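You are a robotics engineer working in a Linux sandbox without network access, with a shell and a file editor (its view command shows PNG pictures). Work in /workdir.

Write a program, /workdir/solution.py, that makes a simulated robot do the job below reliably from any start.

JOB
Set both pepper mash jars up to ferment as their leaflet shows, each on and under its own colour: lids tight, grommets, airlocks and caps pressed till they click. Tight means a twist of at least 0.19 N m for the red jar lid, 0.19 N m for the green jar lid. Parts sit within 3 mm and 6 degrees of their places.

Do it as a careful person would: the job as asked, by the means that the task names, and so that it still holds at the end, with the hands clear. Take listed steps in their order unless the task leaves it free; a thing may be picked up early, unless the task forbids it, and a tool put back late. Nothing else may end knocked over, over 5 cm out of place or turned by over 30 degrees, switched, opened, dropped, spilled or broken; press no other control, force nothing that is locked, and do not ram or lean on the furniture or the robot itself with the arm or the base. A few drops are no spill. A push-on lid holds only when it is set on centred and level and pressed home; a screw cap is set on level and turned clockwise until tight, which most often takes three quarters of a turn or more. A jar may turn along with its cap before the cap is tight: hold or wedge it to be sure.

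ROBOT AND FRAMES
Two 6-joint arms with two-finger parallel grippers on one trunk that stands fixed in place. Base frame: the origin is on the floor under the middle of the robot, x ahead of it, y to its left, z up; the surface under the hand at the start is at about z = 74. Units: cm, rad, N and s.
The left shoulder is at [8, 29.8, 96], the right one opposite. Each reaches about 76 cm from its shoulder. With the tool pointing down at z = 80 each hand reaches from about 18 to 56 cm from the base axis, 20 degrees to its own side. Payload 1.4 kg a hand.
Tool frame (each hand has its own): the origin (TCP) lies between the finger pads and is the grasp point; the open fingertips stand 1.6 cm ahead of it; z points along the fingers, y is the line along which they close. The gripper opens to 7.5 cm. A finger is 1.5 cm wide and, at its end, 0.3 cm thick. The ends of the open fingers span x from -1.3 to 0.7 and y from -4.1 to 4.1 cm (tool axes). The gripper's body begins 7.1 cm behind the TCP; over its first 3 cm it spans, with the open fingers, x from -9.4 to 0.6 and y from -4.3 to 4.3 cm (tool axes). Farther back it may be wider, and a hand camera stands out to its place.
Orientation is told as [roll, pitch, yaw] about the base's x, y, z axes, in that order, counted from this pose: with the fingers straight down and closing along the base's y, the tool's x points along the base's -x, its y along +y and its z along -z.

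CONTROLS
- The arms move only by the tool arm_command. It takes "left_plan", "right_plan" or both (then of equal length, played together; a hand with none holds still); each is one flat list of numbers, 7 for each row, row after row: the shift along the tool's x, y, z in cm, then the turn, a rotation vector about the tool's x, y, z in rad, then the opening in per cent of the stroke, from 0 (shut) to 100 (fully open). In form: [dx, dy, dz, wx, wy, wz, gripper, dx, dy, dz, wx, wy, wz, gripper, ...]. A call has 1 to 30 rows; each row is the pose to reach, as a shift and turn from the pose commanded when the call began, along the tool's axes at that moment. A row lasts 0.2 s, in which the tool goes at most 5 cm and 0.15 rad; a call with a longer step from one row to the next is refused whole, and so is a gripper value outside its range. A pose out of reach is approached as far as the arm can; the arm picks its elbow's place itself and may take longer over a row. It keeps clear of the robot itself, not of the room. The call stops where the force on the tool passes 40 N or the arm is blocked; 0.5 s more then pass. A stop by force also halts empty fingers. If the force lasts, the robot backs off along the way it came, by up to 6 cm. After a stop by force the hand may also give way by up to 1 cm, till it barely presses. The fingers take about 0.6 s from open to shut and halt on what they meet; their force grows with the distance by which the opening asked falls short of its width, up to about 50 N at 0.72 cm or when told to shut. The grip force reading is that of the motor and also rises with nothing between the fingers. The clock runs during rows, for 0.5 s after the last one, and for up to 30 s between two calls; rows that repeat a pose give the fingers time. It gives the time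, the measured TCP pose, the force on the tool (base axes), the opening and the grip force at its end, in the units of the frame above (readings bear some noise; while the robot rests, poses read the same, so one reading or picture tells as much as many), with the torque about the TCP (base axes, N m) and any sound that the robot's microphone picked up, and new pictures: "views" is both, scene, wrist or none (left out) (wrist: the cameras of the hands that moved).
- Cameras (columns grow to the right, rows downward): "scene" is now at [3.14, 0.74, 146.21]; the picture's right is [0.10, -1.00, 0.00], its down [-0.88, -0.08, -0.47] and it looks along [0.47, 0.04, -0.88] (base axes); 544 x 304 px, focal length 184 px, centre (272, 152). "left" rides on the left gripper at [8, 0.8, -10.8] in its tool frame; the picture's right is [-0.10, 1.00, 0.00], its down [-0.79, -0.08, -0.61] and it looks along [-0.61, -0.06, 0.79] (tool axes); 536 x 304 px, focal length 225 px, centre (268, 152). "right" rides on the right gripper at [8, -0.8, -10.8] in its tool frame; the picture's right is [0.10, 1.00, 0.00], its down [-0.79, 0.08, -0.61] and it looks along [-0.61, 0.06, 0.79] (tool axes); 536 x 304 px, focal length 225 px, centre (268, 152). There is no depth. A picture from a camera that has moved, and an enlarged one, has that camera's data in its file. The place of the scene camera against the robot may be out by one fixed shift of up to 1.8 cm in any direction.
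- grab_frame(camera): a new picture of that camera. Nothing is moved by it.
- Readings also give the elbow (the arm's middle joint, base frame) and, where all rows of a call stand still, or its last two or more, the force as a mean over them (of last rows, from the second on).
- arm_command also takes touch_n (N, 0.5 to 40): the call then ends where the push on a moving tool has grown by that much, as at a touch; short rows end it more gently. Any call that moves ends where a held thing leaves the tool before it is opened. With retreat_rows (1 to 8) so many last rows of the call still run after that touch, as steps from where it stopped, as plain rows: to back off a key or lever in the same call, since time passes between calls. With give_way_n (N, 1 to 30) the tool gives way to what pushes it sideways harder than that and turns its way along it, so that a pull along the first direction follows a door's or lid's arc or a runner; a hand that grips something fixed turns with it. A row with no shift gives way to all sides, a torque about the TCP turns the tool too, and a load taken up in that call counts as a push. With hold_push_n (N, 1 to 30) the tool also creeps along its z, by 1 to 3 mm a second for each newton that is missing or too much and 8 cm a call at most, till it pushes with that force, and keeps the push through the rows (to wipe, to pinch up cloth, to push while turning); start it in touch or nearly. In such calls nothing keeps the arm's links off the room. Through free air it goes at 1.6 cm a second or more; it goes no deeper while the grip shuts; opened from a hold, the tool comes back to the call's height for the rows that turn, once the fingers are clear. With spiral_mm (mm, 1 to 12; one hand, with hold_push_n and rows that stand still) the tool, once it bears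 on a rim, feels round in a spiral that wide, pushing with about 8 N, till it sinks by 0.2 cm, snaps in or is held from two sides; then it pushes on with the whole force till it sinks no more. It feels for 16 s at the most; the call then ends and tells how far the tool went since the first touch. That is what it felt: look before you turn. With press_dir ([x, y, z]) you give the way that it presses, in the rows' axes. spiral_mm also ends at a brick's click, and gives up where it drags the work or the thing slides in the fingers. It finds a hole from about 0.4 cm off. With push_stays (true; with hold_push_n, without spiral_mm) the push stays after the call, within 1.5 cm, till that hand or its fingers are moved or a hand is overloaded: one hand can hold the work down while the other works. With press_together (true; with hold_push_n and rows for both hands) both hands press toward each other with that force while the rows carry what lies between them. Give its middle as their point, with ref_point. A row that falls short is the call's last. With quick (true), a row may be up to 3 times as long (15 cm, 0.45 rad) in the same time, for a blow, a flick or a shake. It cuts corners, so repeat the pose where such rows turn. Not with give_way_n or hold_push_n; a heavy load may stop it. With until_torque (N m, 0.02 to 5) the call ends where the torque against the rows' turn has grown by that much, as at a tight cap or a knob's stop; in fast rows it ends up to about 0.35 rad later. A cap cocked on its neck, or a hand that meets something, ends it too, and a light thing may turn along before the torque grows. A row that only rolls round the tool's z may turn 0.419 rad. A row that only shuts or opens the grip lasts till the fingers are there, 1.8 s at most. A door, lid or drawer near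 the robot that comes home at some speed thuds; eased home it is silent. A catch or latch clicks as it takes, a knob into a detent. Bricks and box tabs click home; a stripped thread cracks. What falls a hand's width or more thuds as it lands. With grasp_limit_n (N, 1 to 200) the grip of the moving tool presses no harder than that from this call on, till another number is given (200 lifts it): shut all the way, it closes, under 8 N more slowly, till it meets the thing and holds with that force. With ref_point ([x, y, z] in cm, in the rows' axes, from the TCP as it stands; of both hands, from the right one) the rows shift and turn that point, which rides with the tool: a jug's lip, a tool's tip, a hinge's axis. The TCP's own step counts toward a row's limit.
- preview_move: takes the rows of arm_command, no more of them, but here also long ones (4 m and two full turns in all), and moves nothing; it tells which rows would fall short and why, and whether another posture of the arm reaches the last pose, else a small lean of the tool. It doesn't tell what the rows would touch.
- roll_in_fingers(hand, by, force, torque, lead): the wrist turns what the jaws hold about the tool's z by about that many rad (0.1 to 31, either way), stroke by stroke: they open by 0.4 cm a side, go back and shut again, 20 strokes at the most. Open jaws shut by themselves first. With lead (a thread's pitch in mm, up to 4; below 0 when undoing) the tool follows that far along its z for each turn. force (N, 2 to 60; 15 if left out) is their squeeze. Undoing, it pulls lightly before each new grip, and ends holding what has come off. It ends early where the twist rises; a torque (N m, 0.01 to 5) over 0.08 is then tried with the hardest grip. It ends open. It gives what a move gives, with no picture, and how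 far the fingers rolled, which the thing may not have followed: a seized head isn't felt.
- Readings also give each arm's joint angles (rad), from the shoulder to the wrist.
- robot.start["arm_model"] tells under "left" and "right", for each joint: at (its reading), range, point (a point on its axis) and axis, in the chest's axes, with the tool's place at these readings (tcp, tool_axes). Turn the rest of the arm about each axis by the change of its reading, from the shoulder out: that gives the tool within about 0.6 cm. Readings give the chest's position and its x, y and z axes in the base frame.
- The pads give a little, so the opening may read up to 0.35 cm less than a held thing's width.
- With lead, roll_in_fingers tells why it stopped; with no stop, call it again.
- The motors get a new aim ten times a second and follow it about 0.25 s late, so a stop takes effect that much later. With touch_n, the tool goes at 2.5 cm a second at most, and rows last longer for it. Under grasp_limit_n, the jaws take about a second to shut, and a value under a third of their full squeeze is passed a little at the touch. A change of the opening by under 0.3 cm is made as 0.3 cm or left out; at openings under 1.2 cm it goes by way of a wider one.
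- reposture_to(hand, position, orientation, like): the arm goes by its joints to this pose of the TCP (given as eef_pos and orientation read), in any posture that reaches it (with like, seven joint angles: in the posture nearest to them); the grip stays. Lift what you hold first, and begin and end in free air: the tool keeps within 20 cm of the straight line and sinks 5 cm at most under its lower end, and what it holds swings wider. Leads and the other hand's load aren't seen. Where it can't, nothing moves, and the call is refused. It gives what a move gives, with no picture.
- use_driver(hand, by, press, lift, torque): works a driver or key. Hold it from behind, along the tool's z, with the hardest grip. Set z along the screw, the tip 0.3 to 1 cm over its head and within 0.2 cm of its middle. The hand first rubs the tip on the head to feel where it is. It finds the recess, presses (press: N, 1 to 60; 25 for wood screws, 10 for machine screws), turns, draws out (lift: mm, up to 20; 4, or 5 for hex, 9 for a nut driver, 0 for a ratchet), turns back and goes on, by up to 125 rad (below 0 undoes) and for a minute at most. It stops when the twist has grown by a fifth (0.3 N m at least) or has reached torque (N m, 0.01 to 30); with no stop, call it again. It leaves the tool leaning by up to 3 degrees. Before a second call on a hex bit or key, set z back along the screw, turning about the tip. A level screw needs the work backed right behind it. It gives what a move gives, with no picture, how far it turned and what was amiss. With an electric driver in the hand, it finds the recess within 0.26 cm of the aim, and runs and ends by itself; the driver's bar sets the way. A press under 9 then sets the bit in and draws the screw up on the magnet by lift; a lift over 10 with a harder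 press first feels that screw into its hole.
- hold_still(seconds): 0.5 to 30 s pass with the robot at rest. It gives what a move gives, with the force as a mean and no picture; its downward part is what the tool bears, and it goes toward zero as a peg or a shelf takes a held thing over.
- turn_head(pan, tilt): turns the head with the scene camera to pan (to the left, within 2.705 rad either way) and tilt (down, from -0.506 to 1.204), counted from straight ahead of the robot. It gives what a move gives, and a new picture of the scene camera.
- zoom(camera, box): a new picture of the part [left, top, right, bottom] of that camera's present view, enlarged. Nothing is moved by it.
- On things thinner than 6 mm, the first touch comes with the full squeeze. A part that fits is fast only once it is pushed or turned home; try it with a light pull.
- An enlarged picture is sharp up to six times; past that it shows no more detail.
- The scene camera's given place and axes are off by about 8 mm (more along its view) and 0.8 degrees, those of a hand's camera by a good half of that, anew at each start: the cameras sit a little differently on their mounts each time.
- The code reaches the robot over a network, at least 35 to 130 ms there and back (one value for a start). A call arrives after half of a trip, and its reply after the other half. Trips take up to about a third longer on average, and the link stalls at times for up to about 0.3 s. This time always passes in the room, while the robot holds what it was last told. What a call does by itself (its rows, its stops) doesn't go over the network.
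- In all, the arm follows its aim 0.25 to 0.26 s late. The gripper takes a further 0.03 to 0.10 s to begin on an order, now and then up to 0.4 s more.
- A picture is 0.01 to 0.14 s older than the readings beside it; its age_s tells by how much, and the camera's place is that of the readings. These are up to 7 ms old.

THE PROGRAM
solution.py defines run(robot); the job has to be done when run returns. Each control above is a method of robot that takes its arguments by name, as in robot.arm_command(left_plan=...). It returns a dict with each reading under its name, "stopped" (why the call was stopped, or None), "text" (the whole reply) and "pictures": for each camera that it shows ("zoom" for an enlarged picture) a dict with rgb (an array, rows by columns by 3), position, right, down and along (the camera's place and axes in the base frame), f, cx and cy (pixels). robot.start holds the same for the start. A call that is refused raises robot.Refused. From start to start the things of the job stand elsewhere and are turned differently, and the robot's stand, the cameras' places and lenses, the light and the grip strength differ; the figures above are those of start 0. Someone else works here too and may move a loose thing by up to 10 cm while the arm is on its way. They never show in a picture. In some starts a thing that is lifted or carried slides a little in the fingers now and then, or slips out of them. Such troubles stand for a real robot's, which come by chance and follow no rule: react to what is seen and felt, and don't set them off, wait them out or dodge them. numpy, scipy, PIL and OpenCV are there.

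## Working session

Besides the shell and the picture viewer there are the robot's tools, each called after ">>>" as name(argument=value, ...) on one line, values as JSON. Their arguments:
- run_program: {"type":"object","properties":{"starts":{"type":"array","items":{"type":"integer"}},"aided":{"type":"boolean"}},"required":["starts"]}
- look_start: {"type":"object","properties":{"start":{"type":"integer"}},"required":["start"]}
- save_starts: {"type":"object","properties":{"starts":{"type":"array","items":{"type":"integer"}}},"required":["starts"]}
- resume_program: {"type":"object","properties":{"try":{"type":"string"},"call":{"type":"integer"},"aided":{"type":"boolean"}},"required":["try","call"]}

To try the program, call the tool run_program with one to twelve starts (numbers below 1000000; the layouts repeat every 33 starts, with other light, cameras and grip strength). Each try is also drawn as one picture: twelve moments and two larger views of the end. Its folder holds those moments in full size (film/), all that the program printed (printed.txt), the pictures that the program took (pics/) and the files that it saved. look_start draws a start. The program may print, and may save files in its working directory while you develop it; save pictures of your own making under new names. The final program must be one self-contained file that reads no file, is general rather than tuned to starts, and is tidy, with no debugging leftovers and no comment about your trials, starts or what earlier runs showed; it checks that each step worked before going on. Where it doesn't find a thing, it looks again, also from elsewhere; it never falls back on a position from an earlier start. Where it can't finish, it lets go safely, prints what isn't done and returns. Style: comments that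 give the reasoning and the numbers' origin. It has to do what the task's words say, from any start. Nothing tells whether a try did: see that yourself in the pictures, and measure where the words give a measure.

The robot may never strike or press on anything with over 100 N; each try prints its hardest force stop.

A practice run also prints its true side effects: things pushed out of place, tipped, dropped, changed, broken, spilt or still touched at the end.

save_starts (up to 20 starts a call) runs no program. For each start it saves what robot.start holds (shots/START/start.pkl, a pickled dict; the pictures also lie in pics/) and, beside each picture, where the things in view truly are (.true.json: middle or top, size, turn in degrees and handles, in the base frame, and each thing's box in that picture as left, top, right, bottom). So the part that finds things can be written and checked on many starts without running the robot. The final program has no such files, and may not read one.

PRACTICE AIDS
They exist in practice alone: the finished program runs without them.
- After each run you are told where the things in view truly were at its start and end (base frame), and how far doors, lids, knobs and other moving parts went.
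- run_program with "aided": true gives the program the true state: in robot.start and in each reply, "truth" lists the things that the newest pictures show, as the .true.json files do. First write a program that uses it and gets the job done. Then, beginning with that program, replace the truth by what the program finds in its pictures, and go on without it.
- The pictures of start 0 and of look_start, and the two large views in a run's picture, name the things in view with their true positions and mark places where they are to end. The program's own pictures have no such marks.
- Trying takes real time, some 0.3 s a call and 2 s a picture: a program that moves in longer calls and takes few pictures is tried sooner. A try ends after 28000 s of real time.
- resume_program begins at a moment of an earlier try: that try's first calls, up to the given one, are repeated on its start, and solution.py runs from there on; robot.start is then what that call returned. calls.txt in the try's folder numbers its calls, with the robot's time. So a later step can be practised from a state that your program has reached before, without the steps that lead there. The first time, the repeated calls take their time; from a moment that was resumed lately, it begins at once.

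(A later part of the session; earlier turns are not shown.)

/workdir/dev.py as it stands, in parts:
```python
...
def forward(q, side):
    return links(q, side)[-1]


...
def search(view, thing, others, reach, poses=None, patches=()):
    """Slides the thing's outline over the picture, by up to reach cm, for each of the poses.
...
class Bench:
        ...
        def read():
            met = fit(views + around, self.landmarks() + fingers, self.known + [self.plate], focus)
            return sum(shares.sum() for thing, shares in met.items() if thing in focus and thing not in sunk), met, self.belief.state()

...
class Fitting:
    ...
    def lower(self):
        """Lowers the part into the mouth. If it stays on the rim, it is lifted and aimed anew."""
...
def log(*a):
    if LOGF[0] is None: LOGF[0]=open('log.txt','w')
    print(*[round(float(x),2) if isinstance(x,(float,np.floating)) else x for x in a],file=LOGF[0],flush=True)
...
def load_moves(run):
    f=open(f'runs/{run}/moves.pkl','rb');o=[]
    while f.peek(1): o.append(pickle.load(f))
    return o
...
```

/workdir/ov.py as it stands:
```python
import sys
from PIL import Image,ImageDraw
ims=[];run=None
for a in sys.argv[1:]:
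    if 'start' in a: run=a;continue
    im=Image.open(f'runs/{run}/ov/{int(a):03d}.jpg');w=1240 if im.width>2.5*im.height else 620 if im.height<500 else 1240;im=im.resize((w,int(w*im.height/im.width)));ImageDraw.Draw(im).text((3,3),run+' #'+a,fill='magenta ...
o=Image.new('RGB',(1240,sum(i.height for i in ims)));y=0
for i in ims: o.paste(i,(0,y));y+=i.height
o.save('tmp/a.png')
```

```bash
cd /workdir; cat > tmp/q.py <<'E'
import sys
from dev import *
run,t0,t1=sys.argv[1],float(sys.argv[2]),float(sys.argv[3])
for m in load_moves(run):
    if t0<m['t']<t1:
        P=forward(m['read'],m['side']);A=forward(m['aims'][-1],m['side'])
        print('%.1f'%m['t'],m['who'][-3:],'gap',m['gap'],'p',P[:3,3],'aim-read',np.degrees(m['aims'][-1]-m['read']).round(1),'q',np.degrees(m['read']).round(0),'F',np.round(m['F']),'M',m['M'])
E
./py tmp/q.py 042_start56 560 598 | cut -c1-230; echo; ./py tmp/q.py 042_start57 598 620 | cut -c1-230; ./py ov.py 042_start56 89 90
```

```text
561.0 ['rel', 'release', 'grip'] gap 5.54 p [56.59 -2.29 84.41] aim-read [-0.1  0.2  0.2 -0.1  0.2 -0. ] q [ 29.  58.  55.  31.  70. -23.] F [ 5. -3.  1.] M [0.1, 0.02, 0.04]
561.8 ['rel', 'release', 'grip'] gap 5.55 p [56.54 -2.3  84.38] aim-read [-0.1  0.2  0.2 -0.1  0.2  0. ] q [ 29.  58.  55.  31.  70. -23.] F [-7.  3. -1.] M [-0.03, -0.12, -0.02]
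562.7 ['let_go', 'let_go', 'grip'] gap 7.46 p [56.52 -2.26 84.27] aim-read [-0.1  0.2  0.   0.   0.2  0. ] q [ 29.  58.  55.  31.  70. -23.] F [-2.  1. -0.] M [-0.01, -0.07, 0.03]
566.4 ['screw', 'follow', 'move'] gap 7.46 p [56.3  -3.29 84.26] aim-read [ 0.3  0.6 -0.6  0.8  0.6  0.4] q [ 37.  60.  51.  34. 111.  32.] F [-7.  6. -1.] M [-0.08, -0.04, -0.09]
569.0 ['close_on', 'close_on', 'grip'] gap 5.55 p [56.3  -3.34 84.22] aim-read [ 0.2  0.3 -0.   0.3  0.5  0.1] q [ 37.  60.  51.  35. 111.  33.] F [0. 1. 1.] M [-0.02, 0.07, -0.02]
570.3 ['close_on', 'close_on', 'grip'] gap 5.47 p [56.3  -3.34 84.22] aim-read [ 0.2  0.3 -0.   0.3  0.5  0.1] q [ 37.  60.  51.  35. 111.  33.] F [0. 1. 1.] M [-0.01, 0.07, -0.05]
571.5 ['screw', 'follow', 'move'] gap 5.47 p [56.34 -2.97 83.96] aim-read [-0.4  2.3  2.5  4.7 -2.  -0.6] q [ 36.  58.  57.  29. 106.  25.] F [ 1. -2.  8.] M [0.03, 0.16, 0.11]
572.5 ['screw', 'follow', 'move'] gap 5.47 p [56.37 -2.89 83.98] aim-read [-0.4  2.6  2.4  5.1 -1.4 -0.3] q [ 35.  56.  61.  25. 101.  17.] F [ 3. -3.  9.] M [0.04, 0.11, 0.14]
573.4 ['screw', 'follow', 'move'] gap 5.47 p [56.37 -2.74 83.97] aim-read [-0.3  2.7  2.3  5.4 -1.  -0.6] q [34. 55. 63. 23. 95. 10.] F [ 3. -3.  8.] M [0.1, -0.01, 0.13]
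574.4 ['screw', 'follow', 'move'] gap 5.47 p [56.39 -2.62 84.03] aim-read [-0.3  2.8  2.2  5.5 -0.6 -0.6] q [33. 54. 64. 22. 89.  3.] F [ 3. -4.  6.] M [0.0, -0.08, 0.16]
575.4 ['screw', 'follow', 'move'] gap 5.47 p [56.45 -2.5  83.92] aim-read [-0.2  4.   1.6  6.   0.1 -0.5] q [31. 55. 63. 23. 83. -4.] F [-8.  3.  8.] M [-0.15, -0.31, 0.11]
576.4 ['screw', 'follow', 'move'] gap 5.47 p [56.47 -2.4  83.94] aim-read [-0.3  4.3  1.4  5.9  0.4 -0.5] q [ 30.  56.  61.  25.  78. -12.] F [-7.  3.  9.] M [-0.15, -0.26, 0.14]
577.3 ['screw', 'follow', 'move'] gap 5.47 p [56.55 -2.28 83.92] aim-read [-0.2  4.2  1.5  5.4  0.9 -0.5] q [ 29.  57.  57.  28.  72. -19.] F [-8.  4.  8.] M [-0.17, -0.24, 0.14]
578.3 ['screw', 'follow', 'move'] gap 5.47 p [56.61 -2.23 83.93] aim-read [-0.2  4.2  1.6  5.1  1.1 -0.4] q [ 29.  59.  55.  31.  70. -23.] F [-8.  3.  8.] M [-0.14, -0.24, 0.11]
579.6 ['release', 'follow', 'move'] gap 5.47 p [56.68 -2.36 84.27] aim-read [-0.   0.3  0.1  0.2  0.2  0. ] q [ 29.  58.  55.  31.  70. -23.] F [ 3. -2.  2.] M [0.05, -0.04, 0.05]
580.9 ['rel', 'release', 'grip'] gap 5.52 p [56.68 -2.37 84.27] aim-read [-0.   0.3  0.1  0.2  0.2  0. ] q [ 29.  58.  55.  31.  70. -23.] F [-2.  2.  1.] M [-0.05, -0.06, 0.04]
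582.2 ['rel', 'release', 'grip'] gap 5.55 p [56.67 -2.38 84.27] aim-read [-0.   0.3  0.1  0.2  0.2  0. ] q [ 29.  58.  55.  31.  70. -23.] F [-2.  1.  2.] M [-0.02, -0.13, 0.03]
583.2 ['let_go', 'let_go', 'grip'] gap 7.5 p [56.67 -2.38 84.27] aim-read [-0.   0.3  0.1  0.2  0.2  0. ] q [ 29.  58.  55.  31.  70. -23.] F [-2.  0.  0.] M [-0.07, -0.06, 0.02]
586.9 ['screw', 'follow', 'move'] gap 7.5 p [56.23 -3.4  84.16] aim-read [ 0.3  0.7 -0.7  0.9  0.7  0.5] q [ 37.  60.  52.  34. 111.  32.] F [-7.  8. -0.] M [-0.07, -0.06, -0.1]
589.1 ['close_on', 'close_on', 'grip'] gap 5.51 p [56.18 -3.38 83.81] aim-read [ 0.2  0.1 -0.3  0.5  0.3  0. ] q [ 37.  60.  51.  34. 111.  33.] F [-4.  4. -0.] M [-0.06, -0.01, 0.01]
590.3 ['close_on', 'close_on', 'grip'] gap 5.46 p [56.17 -3.4  83.8 ] aim-read [ 0.2  0.1 -0.2  0.4  0.3 -0. ] q [ 37.  60.  51.  34. 111.  33.] F [-5.  4.  0.] M [-0.11, -0.04, -0.05]
591.5 ['screw', 'follow', 'move'] gap 5.46 p [56.28 -3.   83.54] aim-read [-0.8  2.2  2.4  4.7 -4.5 -5. ] q [ 36.  58.  57.  29. 109.  30.] F [ 3. -6.  8.] M [0.16, -0.21, 1.09]
592.9 ['release', 'follow', 'move'] gap 5.46 p [56.35 -3.04 83.82] aim-read [-0.1  0.2  0.1 -0.  -0.5 -0.4] q [ 37.  58.  57.  29. 109.  30.] F [-5.  3. -0.] M [0.15, -0.13, 0.18]
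593.7 ['rel', 'release', 'grip'] gap 5.5 p [56.37 -3.03 83.81] aim-read [-0.1  0.2  0.1  0.  -0.5 -0.4] q [ 37.  58.  57.  29. 109.  30.] F [-3.  2.  1.] M [0.09, -0.14, 0.16]
594.9 ['rel', 'release', 'grip'] gap 5.51 p [56.37 -3.03 83.81] aim-read [-0.1  0.2  0.1  0.  -0.5 -0.4] q [ 37.  58.  57.  29. 109.  30.] F [-4.  2.  1.] M [0.04, -0.1, 0.13]
595.9 ['let_go', 'let_go', 'grip'] gap 7.5 p [56.37 -3.03 83.81] aim-read [-0.1  0.2  0.1  0.  -0.5 -0.4] q [ 37.  58.  57.  29. 109.  30.] F [-3.  2. -0.] M [0.01, -0.08, 0.08]
597.2 ['glide', 'follow', 'move'] gap 7.5 p [55.23 -3.09 86.7 ] aim-read [ 0.3 -1.3  0.6  0.4  0.7  0.3] q [ 37.  54.  57.  33. 109.  30.] F [ 4. -2. -0.] M [-0.03, -0.06, -0.08]

598.8 ['trim', 'jog', 'move'] gap 5.56 p [60.3  17.06 84.88] aim-read [-0.2  0.3 -0.9  0.7  0.1 -0. ] q [ 22.  53.  64.  35. 129.  47.] F [-2.  1.  1.] M [-0.05, 0.03, -0.04]
601.0 ['let_go', 'let_go', 'grip'] gap 7.48 p [60.32 17.14 84.87] aim-read [-0.   0.3 -0.9  0.7  0.2 -0. ] q [ 21.  53.  64.  35. 129.  47.] F [ 4. -2.  0.] M [-0.04, 0.03, 0.0]
603.3 ['set_on', 'follow', 'move'] gap 7.48 p [59.96 17.24 83.33] aim-read [ 0.2  1.4 -1.  -0.2  0.4  0.2] q [ 22.  60.  54.  45. 131.  48.] F [-0.  0.  1.] M [-0.01, 0.05, -0.03]
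608.9 ['close_on', 'close_on', 'grip'] gap 5.86 p [60.31 16.9  83.2 ] aim-read [ 0.   1.5 -1.5  1.5  0.6 -0. ] q [ 22.  60.  54.  44. 131.  48.] F [ 0. -1.  1.] M [-0.13, -0.02, -0.05]
610.3 ['close_on', 'close_on', 'grip'] gap 5.43 p [60.68 16.55 83.23] aim-read [-0.   1.4 -1.5  2.6  0.9 -0.7] q [ 22.  60.  54.  43. 130.  49.] F [-4.  2.  1.] M [-0.12, -0.1, -0.05]
611.7 ['screw', 'follow', 'move'] gap 5.43 p [60.59 16.46 83.04] aim-read [-0.   2.6  0.5  3.  -2.6 -0.5] q [ 22.  59.  55.  42. 130.  49.] F [ 6. -3.  7.] M [-0.17, -0.12, -0.07]
612.7 ['screw', 'follow', 'move'] gap 5.43 p [60.54 17.   82.86] aim-read [-0.5  2.3  1.8  4.7 -4.5 -4.6] q [ 21.  53.  69.  28. 127.  43.] F [ 5. -6.  6.] M [0.03, -0.35, 0.83]
614.1 ['release', 'follow', 'move'] gap 5.43 p [60.61 17.02 83.03] aim-read [-0.1  0.3 -0.4  0.5 -0.6 -0.8] q [ 21.  53.  69.  28. 127.  44.] F [-5.  2. -1.] M [-0.13, -0.14, 0.04]
614.9 ['rel', 'release', 'grip'] gap 5.45 p [60.62 17.02 83.05] aim-read [-0.1  0.3 -0.4  0.5 -0.6 -0.7] q [ 21.  53.  69.  28. 127.  44.] F [-3.  2. -0.] M [-0.03, -0.16, 0.03]
616.2 ['rel', 'release', 'grip'] gap 5.48 p [60.62 17.01 83.05] aim-read [-0.1  0.3 -0.4  0.5 -0.5 -0.7] q [ 21.  53.  69.  28. 127.  44.] F [-3.  0. -1.] M [-0.05, -0.19, 0.03]
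617.2 ['let_go', 'let_go', 'grip'] gap 7.48 p [60.52 17.   83.02] aim-read [-0.1  0.3 -0.4  0.3 -0.5 -0.7] q [ 21.  53.  69.  28. 127.  44.] F [-2.  1. -0.] M [-0.04, -0.09, 0.04]
618.6 ['glide', 'follow', 'move'] gap 7.48 p [59.49 16.22 85.96] aim-read [ 0.3 -0.8 -1.1  0.8  0.5  0.4] q [ 23.  49.  69.  32. 128.  45.] F [ 1.  0. -2.] M [-0.04, 0.01, -0.05]
```

View /workdir/tmp/a.png

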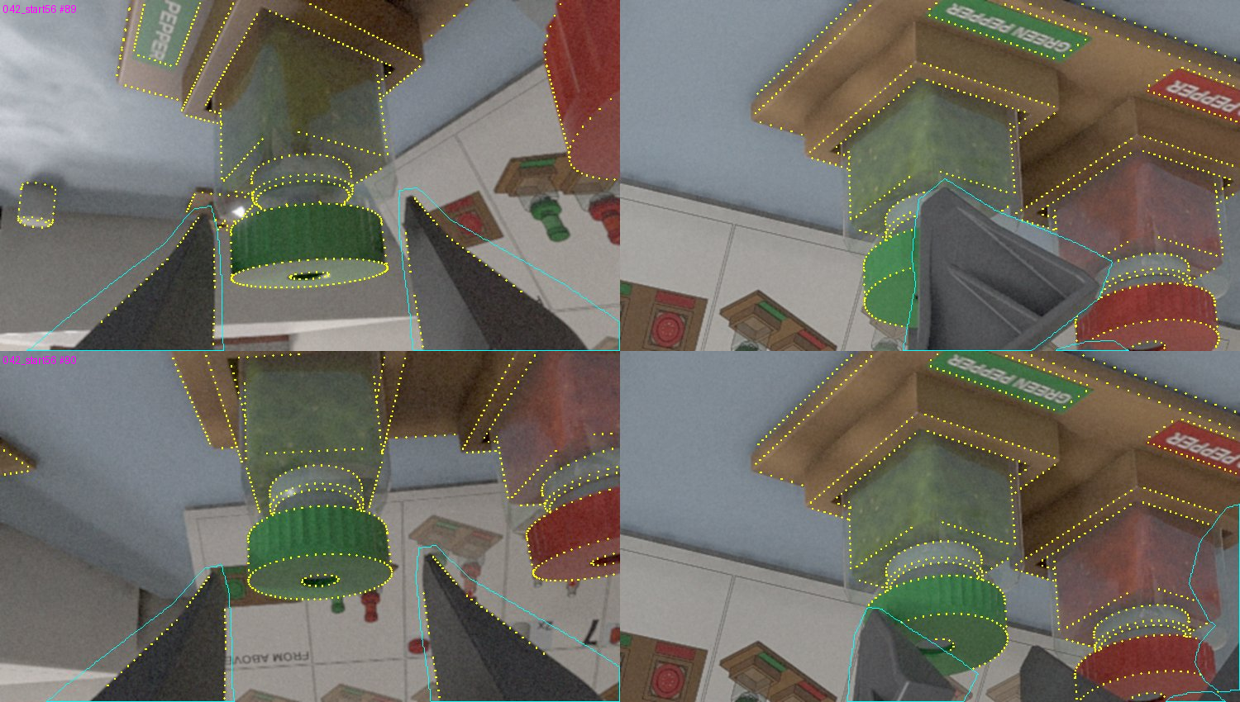

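```bash
cd /workdir; awk '/== red lid/,/== green lid/' runs/042_start47/log.txt | grep -v twist | cut -c1-200 | head -30; echo; for r in runs/03[3-9]_* runs/04*; do [ -f $r/log.txt ] && python3 - $r <<'E'
import sys,re
L=open(sys.argv[1]+'/log.txt').read().split('\n== ')
for b in L:
    if re.match(r'\w+ lid',b):
        ls=b.split('\n');tw=[l for l in ls if 'twist' in l];lk=[l for l in ls if l.startswith('  look')]
        if tw and lk:
            m=re.search(r'z (\S+) tilt \S+ (\| true .*? z (\S+))?',lk[-1])
            print(sys.argv[1][5:],b[:1],m[1],m[3],'|',' / '.join(' '.join(t.split()[1:-2][-7:]) for t in tw[-2:]))
E
done
```

```text
== red lid t297 call 275
  pick red lid [39.77  2.   74.87] left [ 0.91 40.    0.    0.9 ] #70
    picked gap 5.47 hold err [-0.03  0.03 -0.16  0.14  1.18 -0.17] t321
  at seat left lean 39 gap 5.47 stroke 108 r 52
  look t327 est [ 0.05 -0.66] z 10.56 tilt 1.0 | true [ 0.3 -0.4] z 10.40 tilt 1/0 yaw -61 0 #75 met 0.98 0.60
  look t330 est [-0.16 -0.06] z 9.31 tilt 0.6 | true [0.1 0.2] z 9.10 tilt 1/0 yaw -61 0 #76 met 0.94 0.56
  look t332 est [-0.16 -0.08] z 9.32 tilt 0.6 | true [0.1 0.2] z 9.10 tilt 1/0 yaw -61 0 #77 met 0.95 0.61
  look t334 est [-0.17 -0.07] z 9.34 tilt 0.6 | true [0.1 0.2] z 9.10 tilt 1/0 yaw -61 0 #78 met 0.95 0.67
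  look t336 est [-0.17 -0.07] z 9.36 tilt 0.6 | true [0.1 0.2] z 9.10 tilt 1/0 yaw -61 0 #79 met 0.96 0.67
  look t339 est [-0.26 -0.08] z 9.45 tilt 0.3 | true [0.  0.3] z 9.20 tilt 0/0 yaw -61 0 #80 met 0.88 0.54
  look t341 est [0.11 0.15] z 9.50 tilt 0.7 | true [0.3 0.4] z 9.30 tilt 1/0 yaw -61 0 #81 met 0.95 0.51
  look t343 est [-0.01  0.01] z 9.41 tilt 0.1 | true [0.2 0.2] z 9.30 tilt 0/0 yaw -61 0 #82 met 0.93 0.53
  lid held t343 est [-0.01  0.01] z 9.41 tilt 0.1 | true [0.2 0.2] z 9.20 tilt 0/0 yaw -61 0 #82 met -1.00 -1.00
  look t353 est [-0.39 -0.1 ] z 9.65 tilt 1.0 | true [0.1 0.2] z 9.40 tilt 18/0 yaw -60 0 #84 met 0.55 0.62
    SLID #86 [-0.77 -0.   -0.3  -0.   17.91  0.  ]
TROUBLE the red lid has slid in the fingers #85 call 333 ['so', 'set_on', 'centre', 'look', 'see', 'see']
  sunk(aim 2, 1) False t367 est [-19.21 -34.45] z -1.15 tilt 0.1  
  lid held t367 est [-19.21 -34.45] z -1.15 tilt 0.1 | true [-19.2 -34. ] z -0.80 tilt 0/0 yaw -139 0 #86 met -1.00 -1.00
survey #90 t376 missing []
== red lid t376 call 351
  pick red lid [ 37.15 -17.99  74.87] left [ 1.34 30.    0.    0.99] #90
    picked gap 5.41 hold err [-0.08  0.13 -0.21  0.21  0.15  0.21] t394
  at seat left lean 30 gap 5.41 stroke 108 r 52
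  look t400 est [ 0.24 -0.27] z 10.74 tilt 0.8 | true [ 0.4 -0.2] z 10.40 tilt 1/0 yaw -43 0 #95 met 0.97 0.56
  look t403 est [-0.02  0.03] z 9.63 tilt 0.4 | true [0.1 0.1] z 9.50 tilt 0/0 yaw -43 0 #96 met 0.94 0.49
  lid held t403 est [-0.02  0.03] z 9.63 tilt 0.4 | true [0.1 0.1] z 9.50 tilt 0/0 yaw -43 0 #96 met -1.00 -1.00
    SLID #99 [ 0.86 -0.    0.05 -0.   17.91  0.  ]
TROUBLE the red lid has slid in the fingers #98 call 381 ['so', 'set_on', 'look', 'see', 'see']
  sunk(aim 1, 1) False t425 est [-19.01 -34.59] z 0.01 tilt 0.1  
  lid held t425 est [-19.01 -34.59] z 0.01 tilt 0.1 | true [-18.8 -34.2] z -0.50 tilt 1/0 yaw -116 0 #99 met -1.00 -1.00

038_start20 r 7.78 7.80 | 10 7 22 24 33 36 33 / 38 41 45
038_start22 r 7.80 7.80 | 14 15 13 13 8 16 17 / 25 34 34 38 38 42 50
038_start22 g 7.80 7.80 | 12 15 13 19 13 11 15 / 11 19 30 30 34 42 47
038_start24 r 7.81 7.80 | 8 12 23 23 28 36 31 / 37 44
038_start24 g 7.80 7.80 | 13 11 11 16 14 13 15 / 13 11 23 33 30 39 45
038_start25 r 7.79 7.80 | 6 20 30 25 26 36 41 / 38 41 89
038_start25 g 7.78 7.80 | 9 15 12 12 9 16 17 / 13 11 20 27 30 32 43
040_start20 r 7.76 7.80 | 12 12 10 12 14 10 17 / 18 22 33 42 40 38 49
040_start20 g 7.81 7.80 | 13 11 14 12 15 18 22 / 14 19 28 33 35 27 45
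040_start22 r 7.80 7.80 | 14 10 13 13 17 18 11 / 37 29 32 39 39 42 47
040_start22 g 7.95 7.90 | 11 13 12 13 14 13 9 / 30 47
040_start24 r 7.80 7.80 | 13 10 24 27 27 29 37 / 31 38 41 45
040_start24 g 7.79 7.80 | 9 10 10 14 12 17 13 / 12 13 22 33 33 40 45
041_start20 r 7.77 7.80 | 12 12 11 15 12 18 19 / 11 14 18 26 37 32 43
041_start20 g 7.80 7.80 | 18 14 10 14 14 19 13 / 10 16 34 35 39 38 46
041_start21 r 7.81 7.80 | 8 12 8 17 27 23 40 / 38 45
041_start21 g 7.82 7.80 | 11 22 29 31 36 42 40 / 41 46
041_start22 r 7.79 7.80 | 17 14 16 17 21 19 21 / 28 24 38 35 38 42 73
041_start22 g 7.84 7.80 | 9 13 11 13 31 24 37 / 32 47
042_start25 r 7.81 7.80 | 11 11 13 12 18 36 39 / 41
042_start25 g 7.80 7.80 | 9 17 25 28 32 35 37 / 43
042_start47 r 7.79 7.80 | 9 13 14 15 13 17 12 / 10 25 32 22 30 36 43
042_start47 g 7.78 7.80 | 11 8 13 14 15 9 17 / 6 9 11 17 32 37 43
042_start48 r 7.76 7.80 | 15 11 6 5 10 15 13 / 11 17 25 28 38 35 45
042_start48 g 7.79 7.80 | 10 10 13 13 14 19 23 / 30 32 37 47
042_start49 r 7.80 7.80 | 15 15 4 13 9 13 12 / 27 24 30 33 36 41 48
042_start49 g 7.80 7.80 | 11 9 11 14 10 23 23 / 34 38 36 44
042_start56 r 7.80 7.80 | 12 10 14 11 12 15 11 / 18 33 31 35 36 42 43
042_start56 g 7.99 8.00 | 15 14 17 12 15 17 14 / 114
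042_start57 r 7.83 7.80 | 12 16 14 10 12 15 8 / 15 13 9 17 22 37 42
042_start57 g 8.40 8.40 | 92
042_start57 g 7.80 7.80 | 11 17 18 16 18 27 18 / 33 33 38 46 43 34 63
```

```bash
cd /workdir; grep -h -B6 -A3 "fallen short" runs/042_start57/log.txt runs/042_start49/log.txt | cut -c1-220; grep -h -B8 "TROUBLE the red airlock" runs/042_start47/log.txt | cut -c1-200;  grep -h -B5 "TROUBLE the green jar" runs/042_start57/log.txt | cut -c1-200
```

```text
    push 17 z 1.29
   [946] heard snap
    push 22 z 1.18
  look t947 est [0. 0.] z 1.35 tilt 0.3 | true [0. 0.] z 1.20 tilt 0/0 #151 met 0.69 0.86
== red airlock t947 call 851
  pick red airlock [49.68 42.08 75.69] left [ 0.99 95.    0.    1.  ] #151
TROUBLE the left hand has fallen short #151 call 853 ['bring', 'fetch', 'pick_up', 'pick_up', 'travel']
survey #155 t962 missing []
== red airlock t962 call 859
  pick red airlock [49.69 42.05 75.69] left [  0.99 105.     0.     1.  ] #155
--
    push 22 z -0.21
  look t994 est [ 0.05 -0.02] z -0.20 tilt 0.4 | true [0. 0.] z -0.10 tilt 0/0 #151 met 0.92 0.93
== red bell t994 call 901
  pick bell [ 47.2  -21.52  75.47] right [ 0.52 50.    0.    0.96] #151
    picked gap 2.07 hold err [-0.15 -0.02  0.12  0.48  0.99  0.22] t1011
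  at seat right lean 49 gap 2.07 stroke 0 r 65
TROUBLE the right hand has fallen short #155 call 921 ['bring', 'travel']
  sunk(aim 1, 6) False t1031 est [-22.79  -7.71] z -10.15 tilt 0.2  
survey #160 t1040 missing []
== red bell t1040 call 944
  sunk(aim 2, 1) True t888 est [-0.  0.] z 1.40 tilt 0.6  
    push 8 z 1.28
    push 17 z 1.30
   [898] heard snap
    push 22 z 1.22
  look t899 est [-0.  0.] z 1.36 tilt 0.6 | true [0. 0.] z 1.20 tilt 0/0 #151 met 0.62 0.95
== red airlock t899 call 819
  pick red airlock [41.72 45.55 75.68] left [ 0.76 70.    0.    1.  ] #151
TROUBLE the red airlock is not where it should be #154 call 826 ['bring', 'fetch', 'pick_up', 'pick_up', 'see', 'see']
  look t87 est [-0.13 -0.03] z 1.32 tilt 0.5 | true [0.02 0.03] z 1.20 tilt 0/0 #25 met 0.66 0.72
== green jar t87 call 70
  pick green jar [42.15 -7.87 78.57] left [ 0.79 30.    0.    0.75] #25
    NO MASH #27 [42.2  -7.81 78.57] [49.5, -10.5, 78.6]
    NO MASH #28 [42.19 -7.81 78.57] [49.5, -10.5, 78.6]
TROUBLE the green jar is not where it should be #28 call 83 ['bring', 'fetch', 'pick_up', 'pick_up', 'see', 'see']
```

```bash
cd /workdir; ./py ov.py 042_start47 82 83 96; cat ov.py; grep -n "def look" -A42 src/h_bench.py | sed -n 1,110p
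```

```text
import sys
from PIL import Image,ImageDraw
ims=[];run=None
for a in sys.argv[1:]:
    if 'start' in a: run=a;continue
    im=Image.open(f'runs/{run}/ov/{int(a):03d}.jpg');w=1240 if im.width>2.5*im.height else 620 if im.height<500 else 1240;im=im.resize((w,int(w*im.height/im.width)));ImageDraw.Draw(im).text((3,3),run+' #'+a,fill='magenta');ims.append(im)
o=Image.new('RGB',(1240,sum(i.height for i in ims)));y=0
for i in ims: o.paste(i,(0,y));y+=i.height
o.save('tmp/a.png')
163:    def look_round(self):
164-        """Takes the whole table in with each hand's camera, which also sees what hides from the head.
165-
166-        Pictures in three postures tell the errors of the joints from those of the table's place.
167-        """
168-        wanted = self.missing()
169-        for hand in self.hands:
170-            self.make_way(hand)
171-            hand.opening = FULL_GAP
172-            for pose in (tool_pose((30, 5 + 17 * hand.side, 96), -0.3 * hand.side, 0.15),
173-                         tool_pose((40, 3 + 12 * hand.side, 97), -0.4 * hand.side, 0.45), parked(hand)):
174-                with suppress(Trouble):  # where there is no room, the other postures have to do
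175-                    self.travel(hand, pose)
176-                view = self.snapshot(hand)
177-                fit([view], self.landmarks() + hand.fingers, self.known + [self.plate])
178-                self.find(view, wanted)
179-
180-    def close_up(self, hand, focus):
181-        """An enlarged picture round the things."""
182-        sketch = View(hand.picture, hand.camera)
183-        pixels = sketch.project(np.concatenate([carry(thing.pose, thing.shape.skin()) for thing in focus]))
184-        size = np.array([sketch.width, sketch.height])
185-        border = sketch.scale(focus[0]) * (0.8 + 2 * focus[0].doubt(hand))
186-        box = np.rint(size * np.clip(((np.ptp(pixels, axis=0) + 2 * border) / size).max(), 1 / 6, 0.7))
187-        corner = np.clip((pixels.min(0) + pixels.max(0) - box) // 2, 0, size - box)
188-        reply = self.robot.zoom(camera=hand.name, box=np.r_[corner, corner + box].astype(int).tolist())
189-        return self.view(hand, reply["pictures"]["zoom"])
190-
191:    def look(self, hand, part, *host, wide=False):
192-        """One camera tells depth only to 3 mm or so, so that of the parked hand looks on from the side.
193-
194-        Gives for each thing the best share of its edges that a picture has met.
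195-        """
196-        views, onlooker = [self.close_up(hand, (part, *host))], self.other(hand)
197-        sketch = View(onlooker.picture, onlooker.camera)
198-        if sketch.inside(sketch.project(part.middle)):
199-            # What counts in its picture is how the things stand to each other, not where they are.
200-            self.belief.loosen(onlooker, np.r_[np.zeros(6), SLACK / 2])
201-            views.append(self.close_up(onlooker, (part, *host)))
202-        around = [self.snapshot(hand)] if wide else []
203-        fingers = hand.fingers if hand.gap > 7.4 else []
204-        focus = set(sum((self.stack(thing) for thing in (part, *host)), fingers))
205-        sunk = [thing for thing in self.known if thing.kind == "weight" and thing is not part and not self.loose(thing)]
206-
207-        def read():
208-            met = fit(views + around, self.landmarks() + fingers, self.known + [self.plate], focus)
209-            return sum(shares.sum() for thing, shares in met.items() if thing in focus and thing not in sunk), met, self.belief.state()
210-
211-        # Now and then something has shifted by more than the filter allows for. So the pictures
212-        # are read once more with wide doubts, and this counts if it meets clearly more edges.
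213-        prior, narrow = self.belief.state(), read()
214-        self.belief.restore(prior)
215-        self.belief.loosen(hand, np.r_[np.zeros(6), 2 * SLACK])
216-        for thing in self.known:
217-            if thing is hand.held or thing in sunk:
218-                self.belief.loosen(thing, 1.5 * SLIDE if thing is hand.held else spread(0.25, 0.05, 0, 0))
219-            elif thing in focus and self.loose(thing):
220-                self.belief.loosen(thing, spread(0.3, 0, 0, 2))
221-        score, met, state = read()
222-        if score < narrow[0] + 0.1:
223-            score, met, state = narrow
224-        self.belief.restore(state)
225-        if hand.held in met and met[hand.held].max() < 0.5 and follow_slide(views, hand.held):
226-            met = read()[1]
227-        return {thing: shares.max() for thing, shares in met.items()}
228-
229-    def shows_mash(self, hand, jar):
230-        """Other edges may pass for the faint ones of glass, so a jar's place must also have the tint of its mash."""
231-        view = self.snapshot(hand)
232-        points = carry(jar.pose, lattice(*block(0, 0, 1.8, 1.8, 1.5, 5.0)))
233-        pixels = view.project(points)[None]
```

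View /workdir/tmp/a.png

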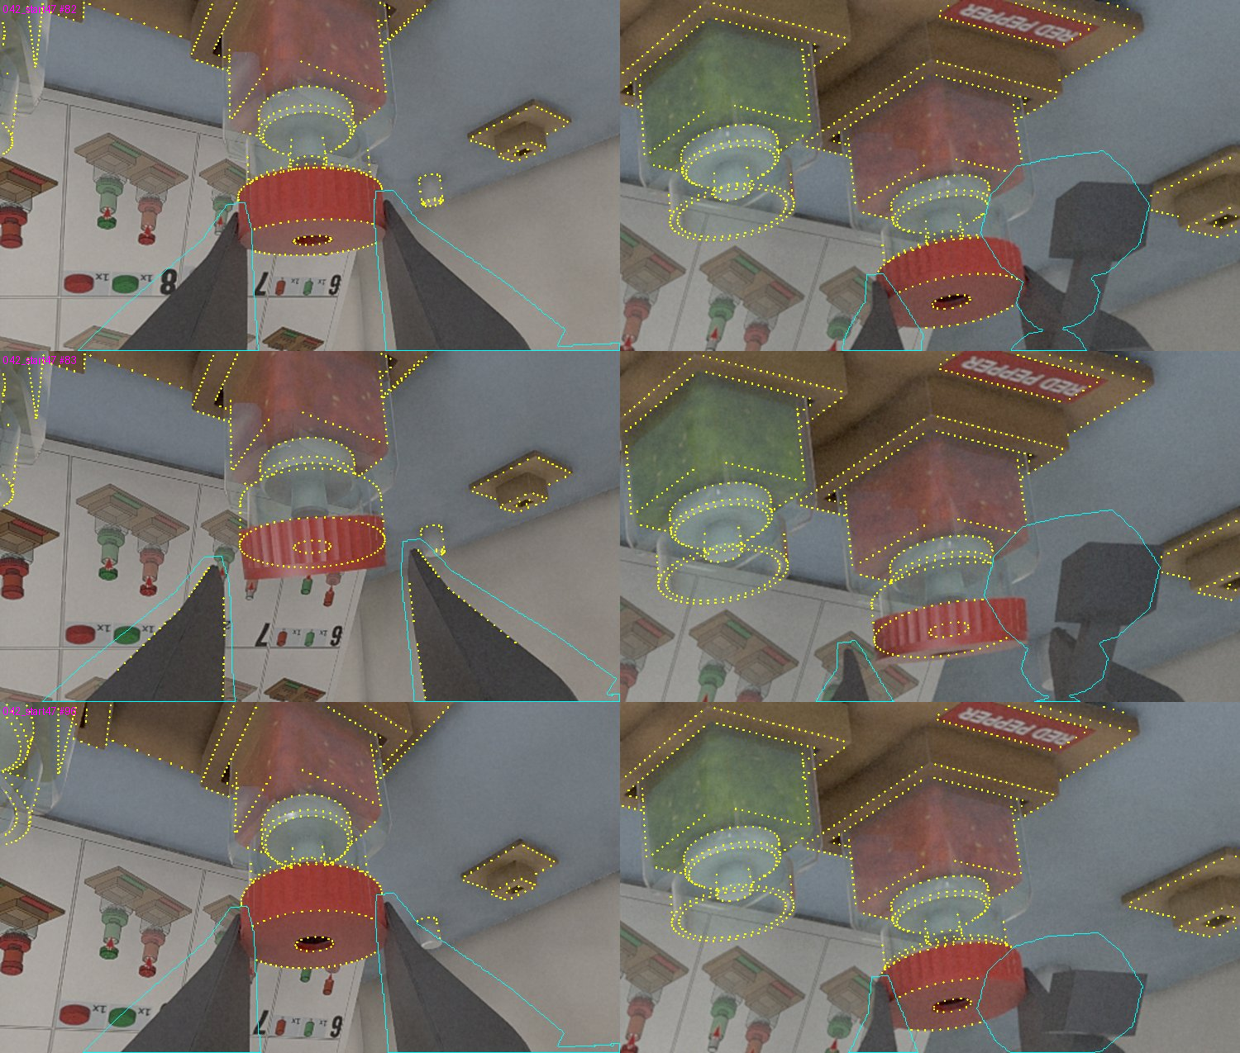

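```bash
cd /workdir; for r in runs/039_* runs/04*; do python3 - $r <<'E'
import sys,re
L=open(sys.argv[1]+'/log.txt').read().split('\n')
for i,l in enumerate(L):
    if 'lid held' in l and 'z 9' in l:
        nxt=[x for x in L[i+1:i+4] if not x.strip().lower().startswith('w ')]
        nxt=[x for x in L[i+1:] if not x.strip().lower().startswith('w ')][0]
        prev=[x for x in L[:i] if 'at seat' in x][-1]
        lk=[x for x in L[:i] if x.startswith('  look')][-1]
        print(sys.argv[1][5:],prev[10:24],re.sub(r'\s+',' ',l[16:l.index('yaw')]),lk[-9:],'->',nxt.strip()[:8])
E
done; awk '/== green lid/,0' runs/040_start22/log.txt | grep -viE "^\s+w " | cut -c1-140 | tail -22;  awk '/== red lid t4/,/== green lid/' runs/042_start47/log.txt | cut -c1-160 | head -12
```

```text
040_start20 left lean 35 g est [-0.01 0.07] z 9.51 tilt 0.3 | true [0. 0.1] z 9.50 tilt 1/0  0.94 0.53 -> set on
040_start20 right lean 45  est [-0.02 -0.02] z 9.64 tilt 0.2 | true [-0.1 0.1] z 9.70 tilt 0/0  0.97 0.69 -> set on
040_start22 left lean 40 g est [-0.02 -0.07] z 9.75 tilt 0.2 | true [0.1 0. ] z 9.70 tilt 1/0  0.96 0.51 -> set on
040_start22 left lean 39 g est [-0.03 0.02] z 9.32 tilt 1.2 | true [0. 0.] z 9.20 tilt 1/0  0.91 0.55 -> set on
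040_start24 left lean 19 g est [-0.05 0.07] z 9.62 tilt 0.0 | true [0. 0.1] z 9.60 tilt 1/0  0.91 0.61 -> set on
040_start24 left lean 34 g est [-0.08 0.01] z 9.68 tilt 0.3 | true [-0.1 0. ] z 9.70 tilt 0/0  0.94 0.58 -> set on
041_start20 left lean 34 g est [0.06 0.01] z 9.63 tilt 0.1 | true [0. 0.] z 9.60 tilt 1/0  0.91 0.55 -> set on
041_start20 right lean 45  est [-0.04 0. ] z 9.68 tilt 0.3 | true [-0.1 0. ] z 9.70 tilt 0/0  0.90 0.69 -> set on
041_start21 left lean 35 g est [-0.1 -0.04] z 9.62 tilt 0.3 | true [0.1 0. ] z 9.50 tilt 1/0  0.91 0.49 -> set on
041_start21 left lean 29 g est [-0.15 0.05] z 9.47 tilt 0.0 | true [0. 0.1] z 9.40 tilt 0/0  0.94 0.54 -> set on
041_start22 left lean 44 g est [-0.08 -0.02] z 9.54 tilt 0.0 | true [0. 0.] z 9.40 tilt 1/0  0.90 0.54 -> set on
041_start22 left lean 40 g est [-0.06 -0.03] z 9.54 tilt 0.1 | true [0.1 0. ] z 9.50 tilt 0/0  0.90 0.46 -> set on
042_start25 left lean 44 g est [ 0. -0.04] z 9.55 tilt 0.1 | true [0.1 0.1] z 9.50 tilt 0/0  0.95 0.44 -> set on
042_start25 left lean 29 g est [ 0.01 -0.06] z 9.46 tilt 0.5 | true [0. 0.] z 9.40 tilt 0/0  0.92 0.46 -> set on
042_start47 left lean 39 g est [-0.01 0.01] z 9.41 tilt 0.1 | true [0.2 0.2] z 9.20 tilt 0/0  0.93 0.53 -> look t35
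042_start47 left lean 30 g est [-0.02 0.03] z 9.63 tilt 0.4 | true [0.1 0.1] z 9.50 tilt 0/0  0.94 0.49 -> SLID #99
042_start47 left lean 30 g est [-0.07 0. ] z 9.31 tilt 0.4 | true [0.2 0.1] z 9.20 tilt 0/0  0.96 0.72 -> set on
042_start47 left lean 29 g est [-0.04 0.02] z 9.42 tilt 0.3 | true [0.1 0. ] z 9.30 tilt 0/0  0.91 0.74 -> set on
042_start48 left lean 40 g est [-0.01 0.04] z 9.59 tilt 0.6 | true [0.2 0.2] z 9.50 tilt 0/0  0.96 0.57 -> set on
042_start48 left lean 30 g est [-0.02 0.02] z 9.72 tilt 0.4 | true [0. 0.] z 9.70 tilt 1/0  0.82 0.60 -> set on
042_start49 left lean 35 g est [0. 0.02] z 9.67 tilt 0.2 | true [0.1 0.1] z 9.60 tilt 0/0  0.91 0.57 -> set on
042_start49 left lean 45 g est [-0.04 0.08] z 9.22 tilt 0.3 | true [0.1 0.1] z 9.20 tilt 0/0  0.87 0.64 -> set on
042_start56 left lean 30 g est [ 0.01 -0.05] z 9.63 tilt 0.1 | true [0. 0.] z 9.60 tilt 0/0  0.87 0.48 -> set on
042_start56 left lean 39 g est [ 0.01 -0.06] z 9.39 tilt 0.1 | true [0. 0.] z 9.30 tilt 0/0  0.91 0.69 -> set on
042_start57 left lean 19 g est [-0.09 0.04] z 9.52 tilt 0.3 | true [0. 0.1] z 9.40 tilt 1/0  0.80 0.67 -> set on
042_start57 left lean 40 g est [-0.05 0.08] z 9.76 tilt 0.2 | true [0.1 0.2] z 9.70 tilt 0/0  0.97 0.73 -> look t57
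042_start57 left lean 40 g est [-0.21 0.07] z 9.62 tilt 5.4 | true [0. 0.1] z 8.50 tilt 11/0  0.52 0.71 -> set on
  lid held t450 est [-0.03  0.02] z 9.32 tilt 1.2 | true [0. 0.] z 9.20 tilt 1/0 yaw -43 -102 #78 met -1.00 -1.00
  set on
    twist 17 12 13 14 15 14 16 z 8.19
  look t469 est [-0.02 -0.02] z 8.38 tilt 0.0 | true [0. 0.] z 8.30 tilt 0/0 yaw -97 -102 #80 met 0.88 0.52
    twist 9 15 14 13 10 14 11 z 8.12
  look t486 est [-0.02 -0.02] z 8.30 tilt 0.0 | true [0. 0.] z 8.30 tilt 0/0 yaw -151 -102 #81 met 0.89 0.57
    twist 19 14 14 12 15 14 15 z 8.06
  look t502 est [-0.02 -0.02] z 8.25 tilt 0.0 | true [0. 0.] z 8.20 tilt 0/0 yaw 155 -102 #82 met 0.86 0.60
    twist 17 16 14 10 15 12 13 z 8.05
  look t520 est [-0.02 -0.03] z 8.18 tilt 0.0 | true [0. 0.] z 8.20 tilt 0/0 yaw 101 -102 #83 met 0.87 0.54
    twist 14 13 13 13 12 12 14 z 7.90
  look t538 est [-0.04 -0.02] z 8.13 tilt 0.0 | true [0. 0.] z 8.10 tilt 0/0 yaw 48 -102 #84 met 0.89 0.60
    twist 17 13 11 14 14 12 14 z 7.91
  look t555 est [-0.02 -0.03] z 8.34 tilt 0.0 | true [0. 0.] z 8.00 tilt 0/0 yaw -6 -103 #85 met 0.44 0.19
    twist 17 13 13 15 11 16 15 z 8.03
  look t571 est [-0.03 -0.02] z 8.00 tilt 0.0 | true [0. 0.] z 8.00 tilt 0/0 yaw -59 -104 #86 met 0.84 0.50
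    twist 11 13 12 13 14 13 9 z 7.77
  look t588 est [-0.02 -0.02] z 7.94 tilt 0.0 | true [0. 0.] z 7.90 tilt 0/0 yaw -113 -104 #87 met 0.85 0.50
    twist 30 47 z 7.71
  look t602 est [-0.03 -0.  ] z 7.95 tilt 0.0 | true [0. 0.] z 7.90 tilt 0/0 yaw -121 -105 #88 met 0.91 0.62
survey #92 t608 missing []
END t608
== red lid t434 call 399
  pick red lid [ 37.58 -18.27  74.87] left [ 1.75 30.    0.    0.99] #103
    picked gap 5.48 hold err [ 0.    0.32 -0.39  0.31 -0.44 -0.09] t453
  at seat left lean 30 gap 5.48 stroke 108 r 52
  look t462 est [ 0.18 -0.3 ] z 10.93 tilt 0.8 | true [ 0.4 -0.2] z 10.70 tilt 1/0 yaw -7 0 #108 met 0.97 0.58
  look t464 est [-0.11 -0.09] z 9.45 tilt 0.4 | true [0.1 0. ] z 9.30 tilt 0/0 yaw -8 0 #109 met 0.95 0.62
  look t466 est [-0.09  0.07] z 9.45 tilt 0.4 | true [0.1 0.2] z 9.30 tilt 0/0 yaw -8 0 #110 met 0.92 0.61
  look t468 est [-0.07  0.  ] z 9.31 tilt 0.4 | true [0.2 0.1] z 9.20 tilt 0/0 yaw -8 0 #111 met 0.96 0.72
  lid held t468 est [-0.07  0.  ] z 9.31 tilt 0.4 | true [0.2 0.1] z 9.20 tilt 0/0 yaw -8 0 #111 met -1.00 -1.00
  set on
    twist 14 11 8 13 9 14 7 12 11 14 16 17 13 11 z 7.95
  look t496 est [-0.03 -0.01] z 8.28 tilt 0.0 | true [0. 0.] z 8.30 tilt 0/0 yaw -115 0 #113 met 0.75 0.59
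```

```bash
cd /workdir; cat tmp/z6.py | head -40; grep -n "^def fit" -A62 src/e_vision.py; grep -n "SLIDE =" src/*.py; grep -n "PINCH =" src/*.py
```

```text
import glob,re,sys,numpy as np,collections
R=collections.defaultdict(list)
for d in sorted(glob.glob('runs/03[0-9]_start*')+glob.glob('runs/04*_start*')):
    try: L=open(d+'/log.txt').read()
    except: continue
    for blk in re.split(r'\n(?=== )',L):
        m=re.match(r'== (red|green) (\w+)',blk)
        s=re.search(r'at seat (\w+) lean (\d+)',blk)
        if not m or not s: continue
        body=blk[s.end():].split('at seat')[0]
        lk=re.findall(r'look t\d+ est \[\s*(\S+)\s+(\S+?)\s*\] z (\S+) .*true \[\s*(\S+)\s+(\S+?)\s*\] z (\S+)',body)
        if len(lk)<2: continue
        a=np.array(lk,float)[1:-1] if len(lk)>2 else np.array(lk,float)
        e=np.median(a[:,:3]-a[:,3:],0)
        R[m[2]].append((int(s[2]),np.hypot(*e[:2]),body.count('sunk('),e[2],e[0],e[1]))
for k,v in R.items():
    v=np.array(v)
    for lo,hi in ((0,20),(21,32),(33,42),(43,52),(53,62),(63,90)):
        u=v[(v[:,0]>=lo)&(v[:,0]<=hi)]
        if len(u): print('%-8s lean %d-%d n %2d bias rms %.2f max %.2f  mean xy %.2f %.2f z %.2f pecks mean %.1f max %d'%(k,lo,hi,len(u),np.sqrt((u[:,1]**2).mean()),u[:,1].max(),u[:,4].mean(),u[:,5].mean(),u[:,3].mean(),u[:,2].mean(),u[:,2].max()))
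237:def fit(views, things, scenery, focus=None):
238-    """Corrects the belief by pictures of one moment. Things out of focus have little say.
239-
240-    Gives for each thing in view and each camera the share of its edges that were met, 0 if it isn't there.
241-    """
242-    met, sights = {}, []
243-    for thing in things:
244-        for view, local, tangents in best_views(views, thing, scenery):
245-            if "finger" not in thing.kind or thing.parent is view.camera.parent:
246-                met.setdefault(thing, {})[view.camera] = 0.0
247-                reach = np.clip(0.3 + 3.5 * thing.doubt(view.camera), 0.5, 4.0)
248-                score, _, slide = search(view, thing, scenery, reach)
249-                if score > MATCH:
250-                    sights.append((thing, view, local, tangents, across(view, thing.pose, local, tangents)[1] + slide, reach))
251-
252-    def rounds():
253-        # First the finds of the search are brought to agree, then each edge is looked for,
254-        # ever more narrowly. Neighbouring points err alike, so a thing counts as 20 at most.
255-        for rough, width in [(True, 1.0), (True, 0.4), (True, 0.15)] + [(False, w) for w in (0.25, 0.15, 0.1, 0.06, 0.05)]:
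256-            parts = []
257-            for thing, view, local, tangents, searched, reach in sights:
258-                per_cm = view.scale(thing)
259-                points, pixels, normals = across(view, thing.pose, local, tangents)
260-                if rough:
261-                    window = 2 * max(width * reach, 0.3) * per_cm
262-                    found, weight, noise = ((searched - pixels) * normals).sum(1), np.ones(len(local)), 0.3 * per_cm
263-                else:
264-                    window = max(width * per_cm, 1.2)
265-                    found, weight = find_edges(view, pixels, normals, window)
266-                    noise = np.hypot(max(0.45, 0.35 * window), thing.shape.blur * per_cm)
267-                    met[thing][view.camera] = np.mean(weight * (np.abs(found) < max(1.0, 0.05 * per_cm)))
268-                say = min(1.0, 20 / len(local)) * (1.0 if focus is None or thing in focus else 0.15)
269-                parts.append((edge_slopes(view, thing, points, normals), found,
270-                              say * weight / noise ** 2, np.full(len(local), 0.6 * window)))
271-            yield [np.concatenate(column) for column in zip(*parts)]
272-
273-    if sights:
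274-        views[0].camera.belief.absorb(rounds())
275-    return {thing: np.array(list(shares.values())) for thing, shares in met.items()}
276-
277-
278-def slide_scores(view, part, slides):
279-    """How well the picture suits a held part after each of the slides between the pads."""
280-    eye, start, scores = view.eye, part.local, np.zeros(len(slides))
281-    shrink = max(1.0, view.scale(part) / 8)
282-    grid = shrink * np.stack(np.meshgrid(np.arange(view.width / shrink), np.arange(view.height / shrink)), -1)
283-    shown = view.inside(grid) & (view.sample(grid, view.covered) == 0)
284-    field = np.dstack([edge_field(view, grid, shrink) * shown[..., None], shown]).astype(np.float32)
285-    for angle in np.unique(slides[:, 4]):
286-        part.local, rows = nudged(start, np.r_[0, 0, 0, 0, angle, 0], PINCH), slides[:, 4] == angle
287-        local, tangents = outline(part.shape, carry(inverse(part.pose), eye), 0.25)
288-        keep = ~hidden(carry(part.pose, local), eye, part)
289-        points, _, normals = across(view, part.pose, local[keep], tangents[keep])
290-        pixels = view.project(points + (slides[rows, :3] @ part.parent.pose[:3, :3].T)[:, None])
291-        cosine, sine, there = np.moveaxis(view.sample(pixels / shrink, field), -1, 0)
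292-        match = cosine * (normals[:, 0] ** 2 - normals[:, 1] ** 2) + sine * 2 * normals[:, 0] * normals[:, 1]
293-        scores[rows] = match.sum(1) / (there.sum(1) + 0.15 * len(points))
294-    part.local = start
295-    return scores
296-
297-
298-def follow_slide(views, part):
299-    """A held part may slide and swing farther than fit() searches, so all such poses are tried.
src/e_vision.py:8:SLIDE = np.r_[0.15, 0.04, 0.15, np.radians([1.5, 5, 1.5])]  # doubt of a carried part, along the tool's axes
src/e_vision.py:7:PINCH = np.array([0.15, 0.0, 1.15])  # the point of the tool that goes on a part's axis
```

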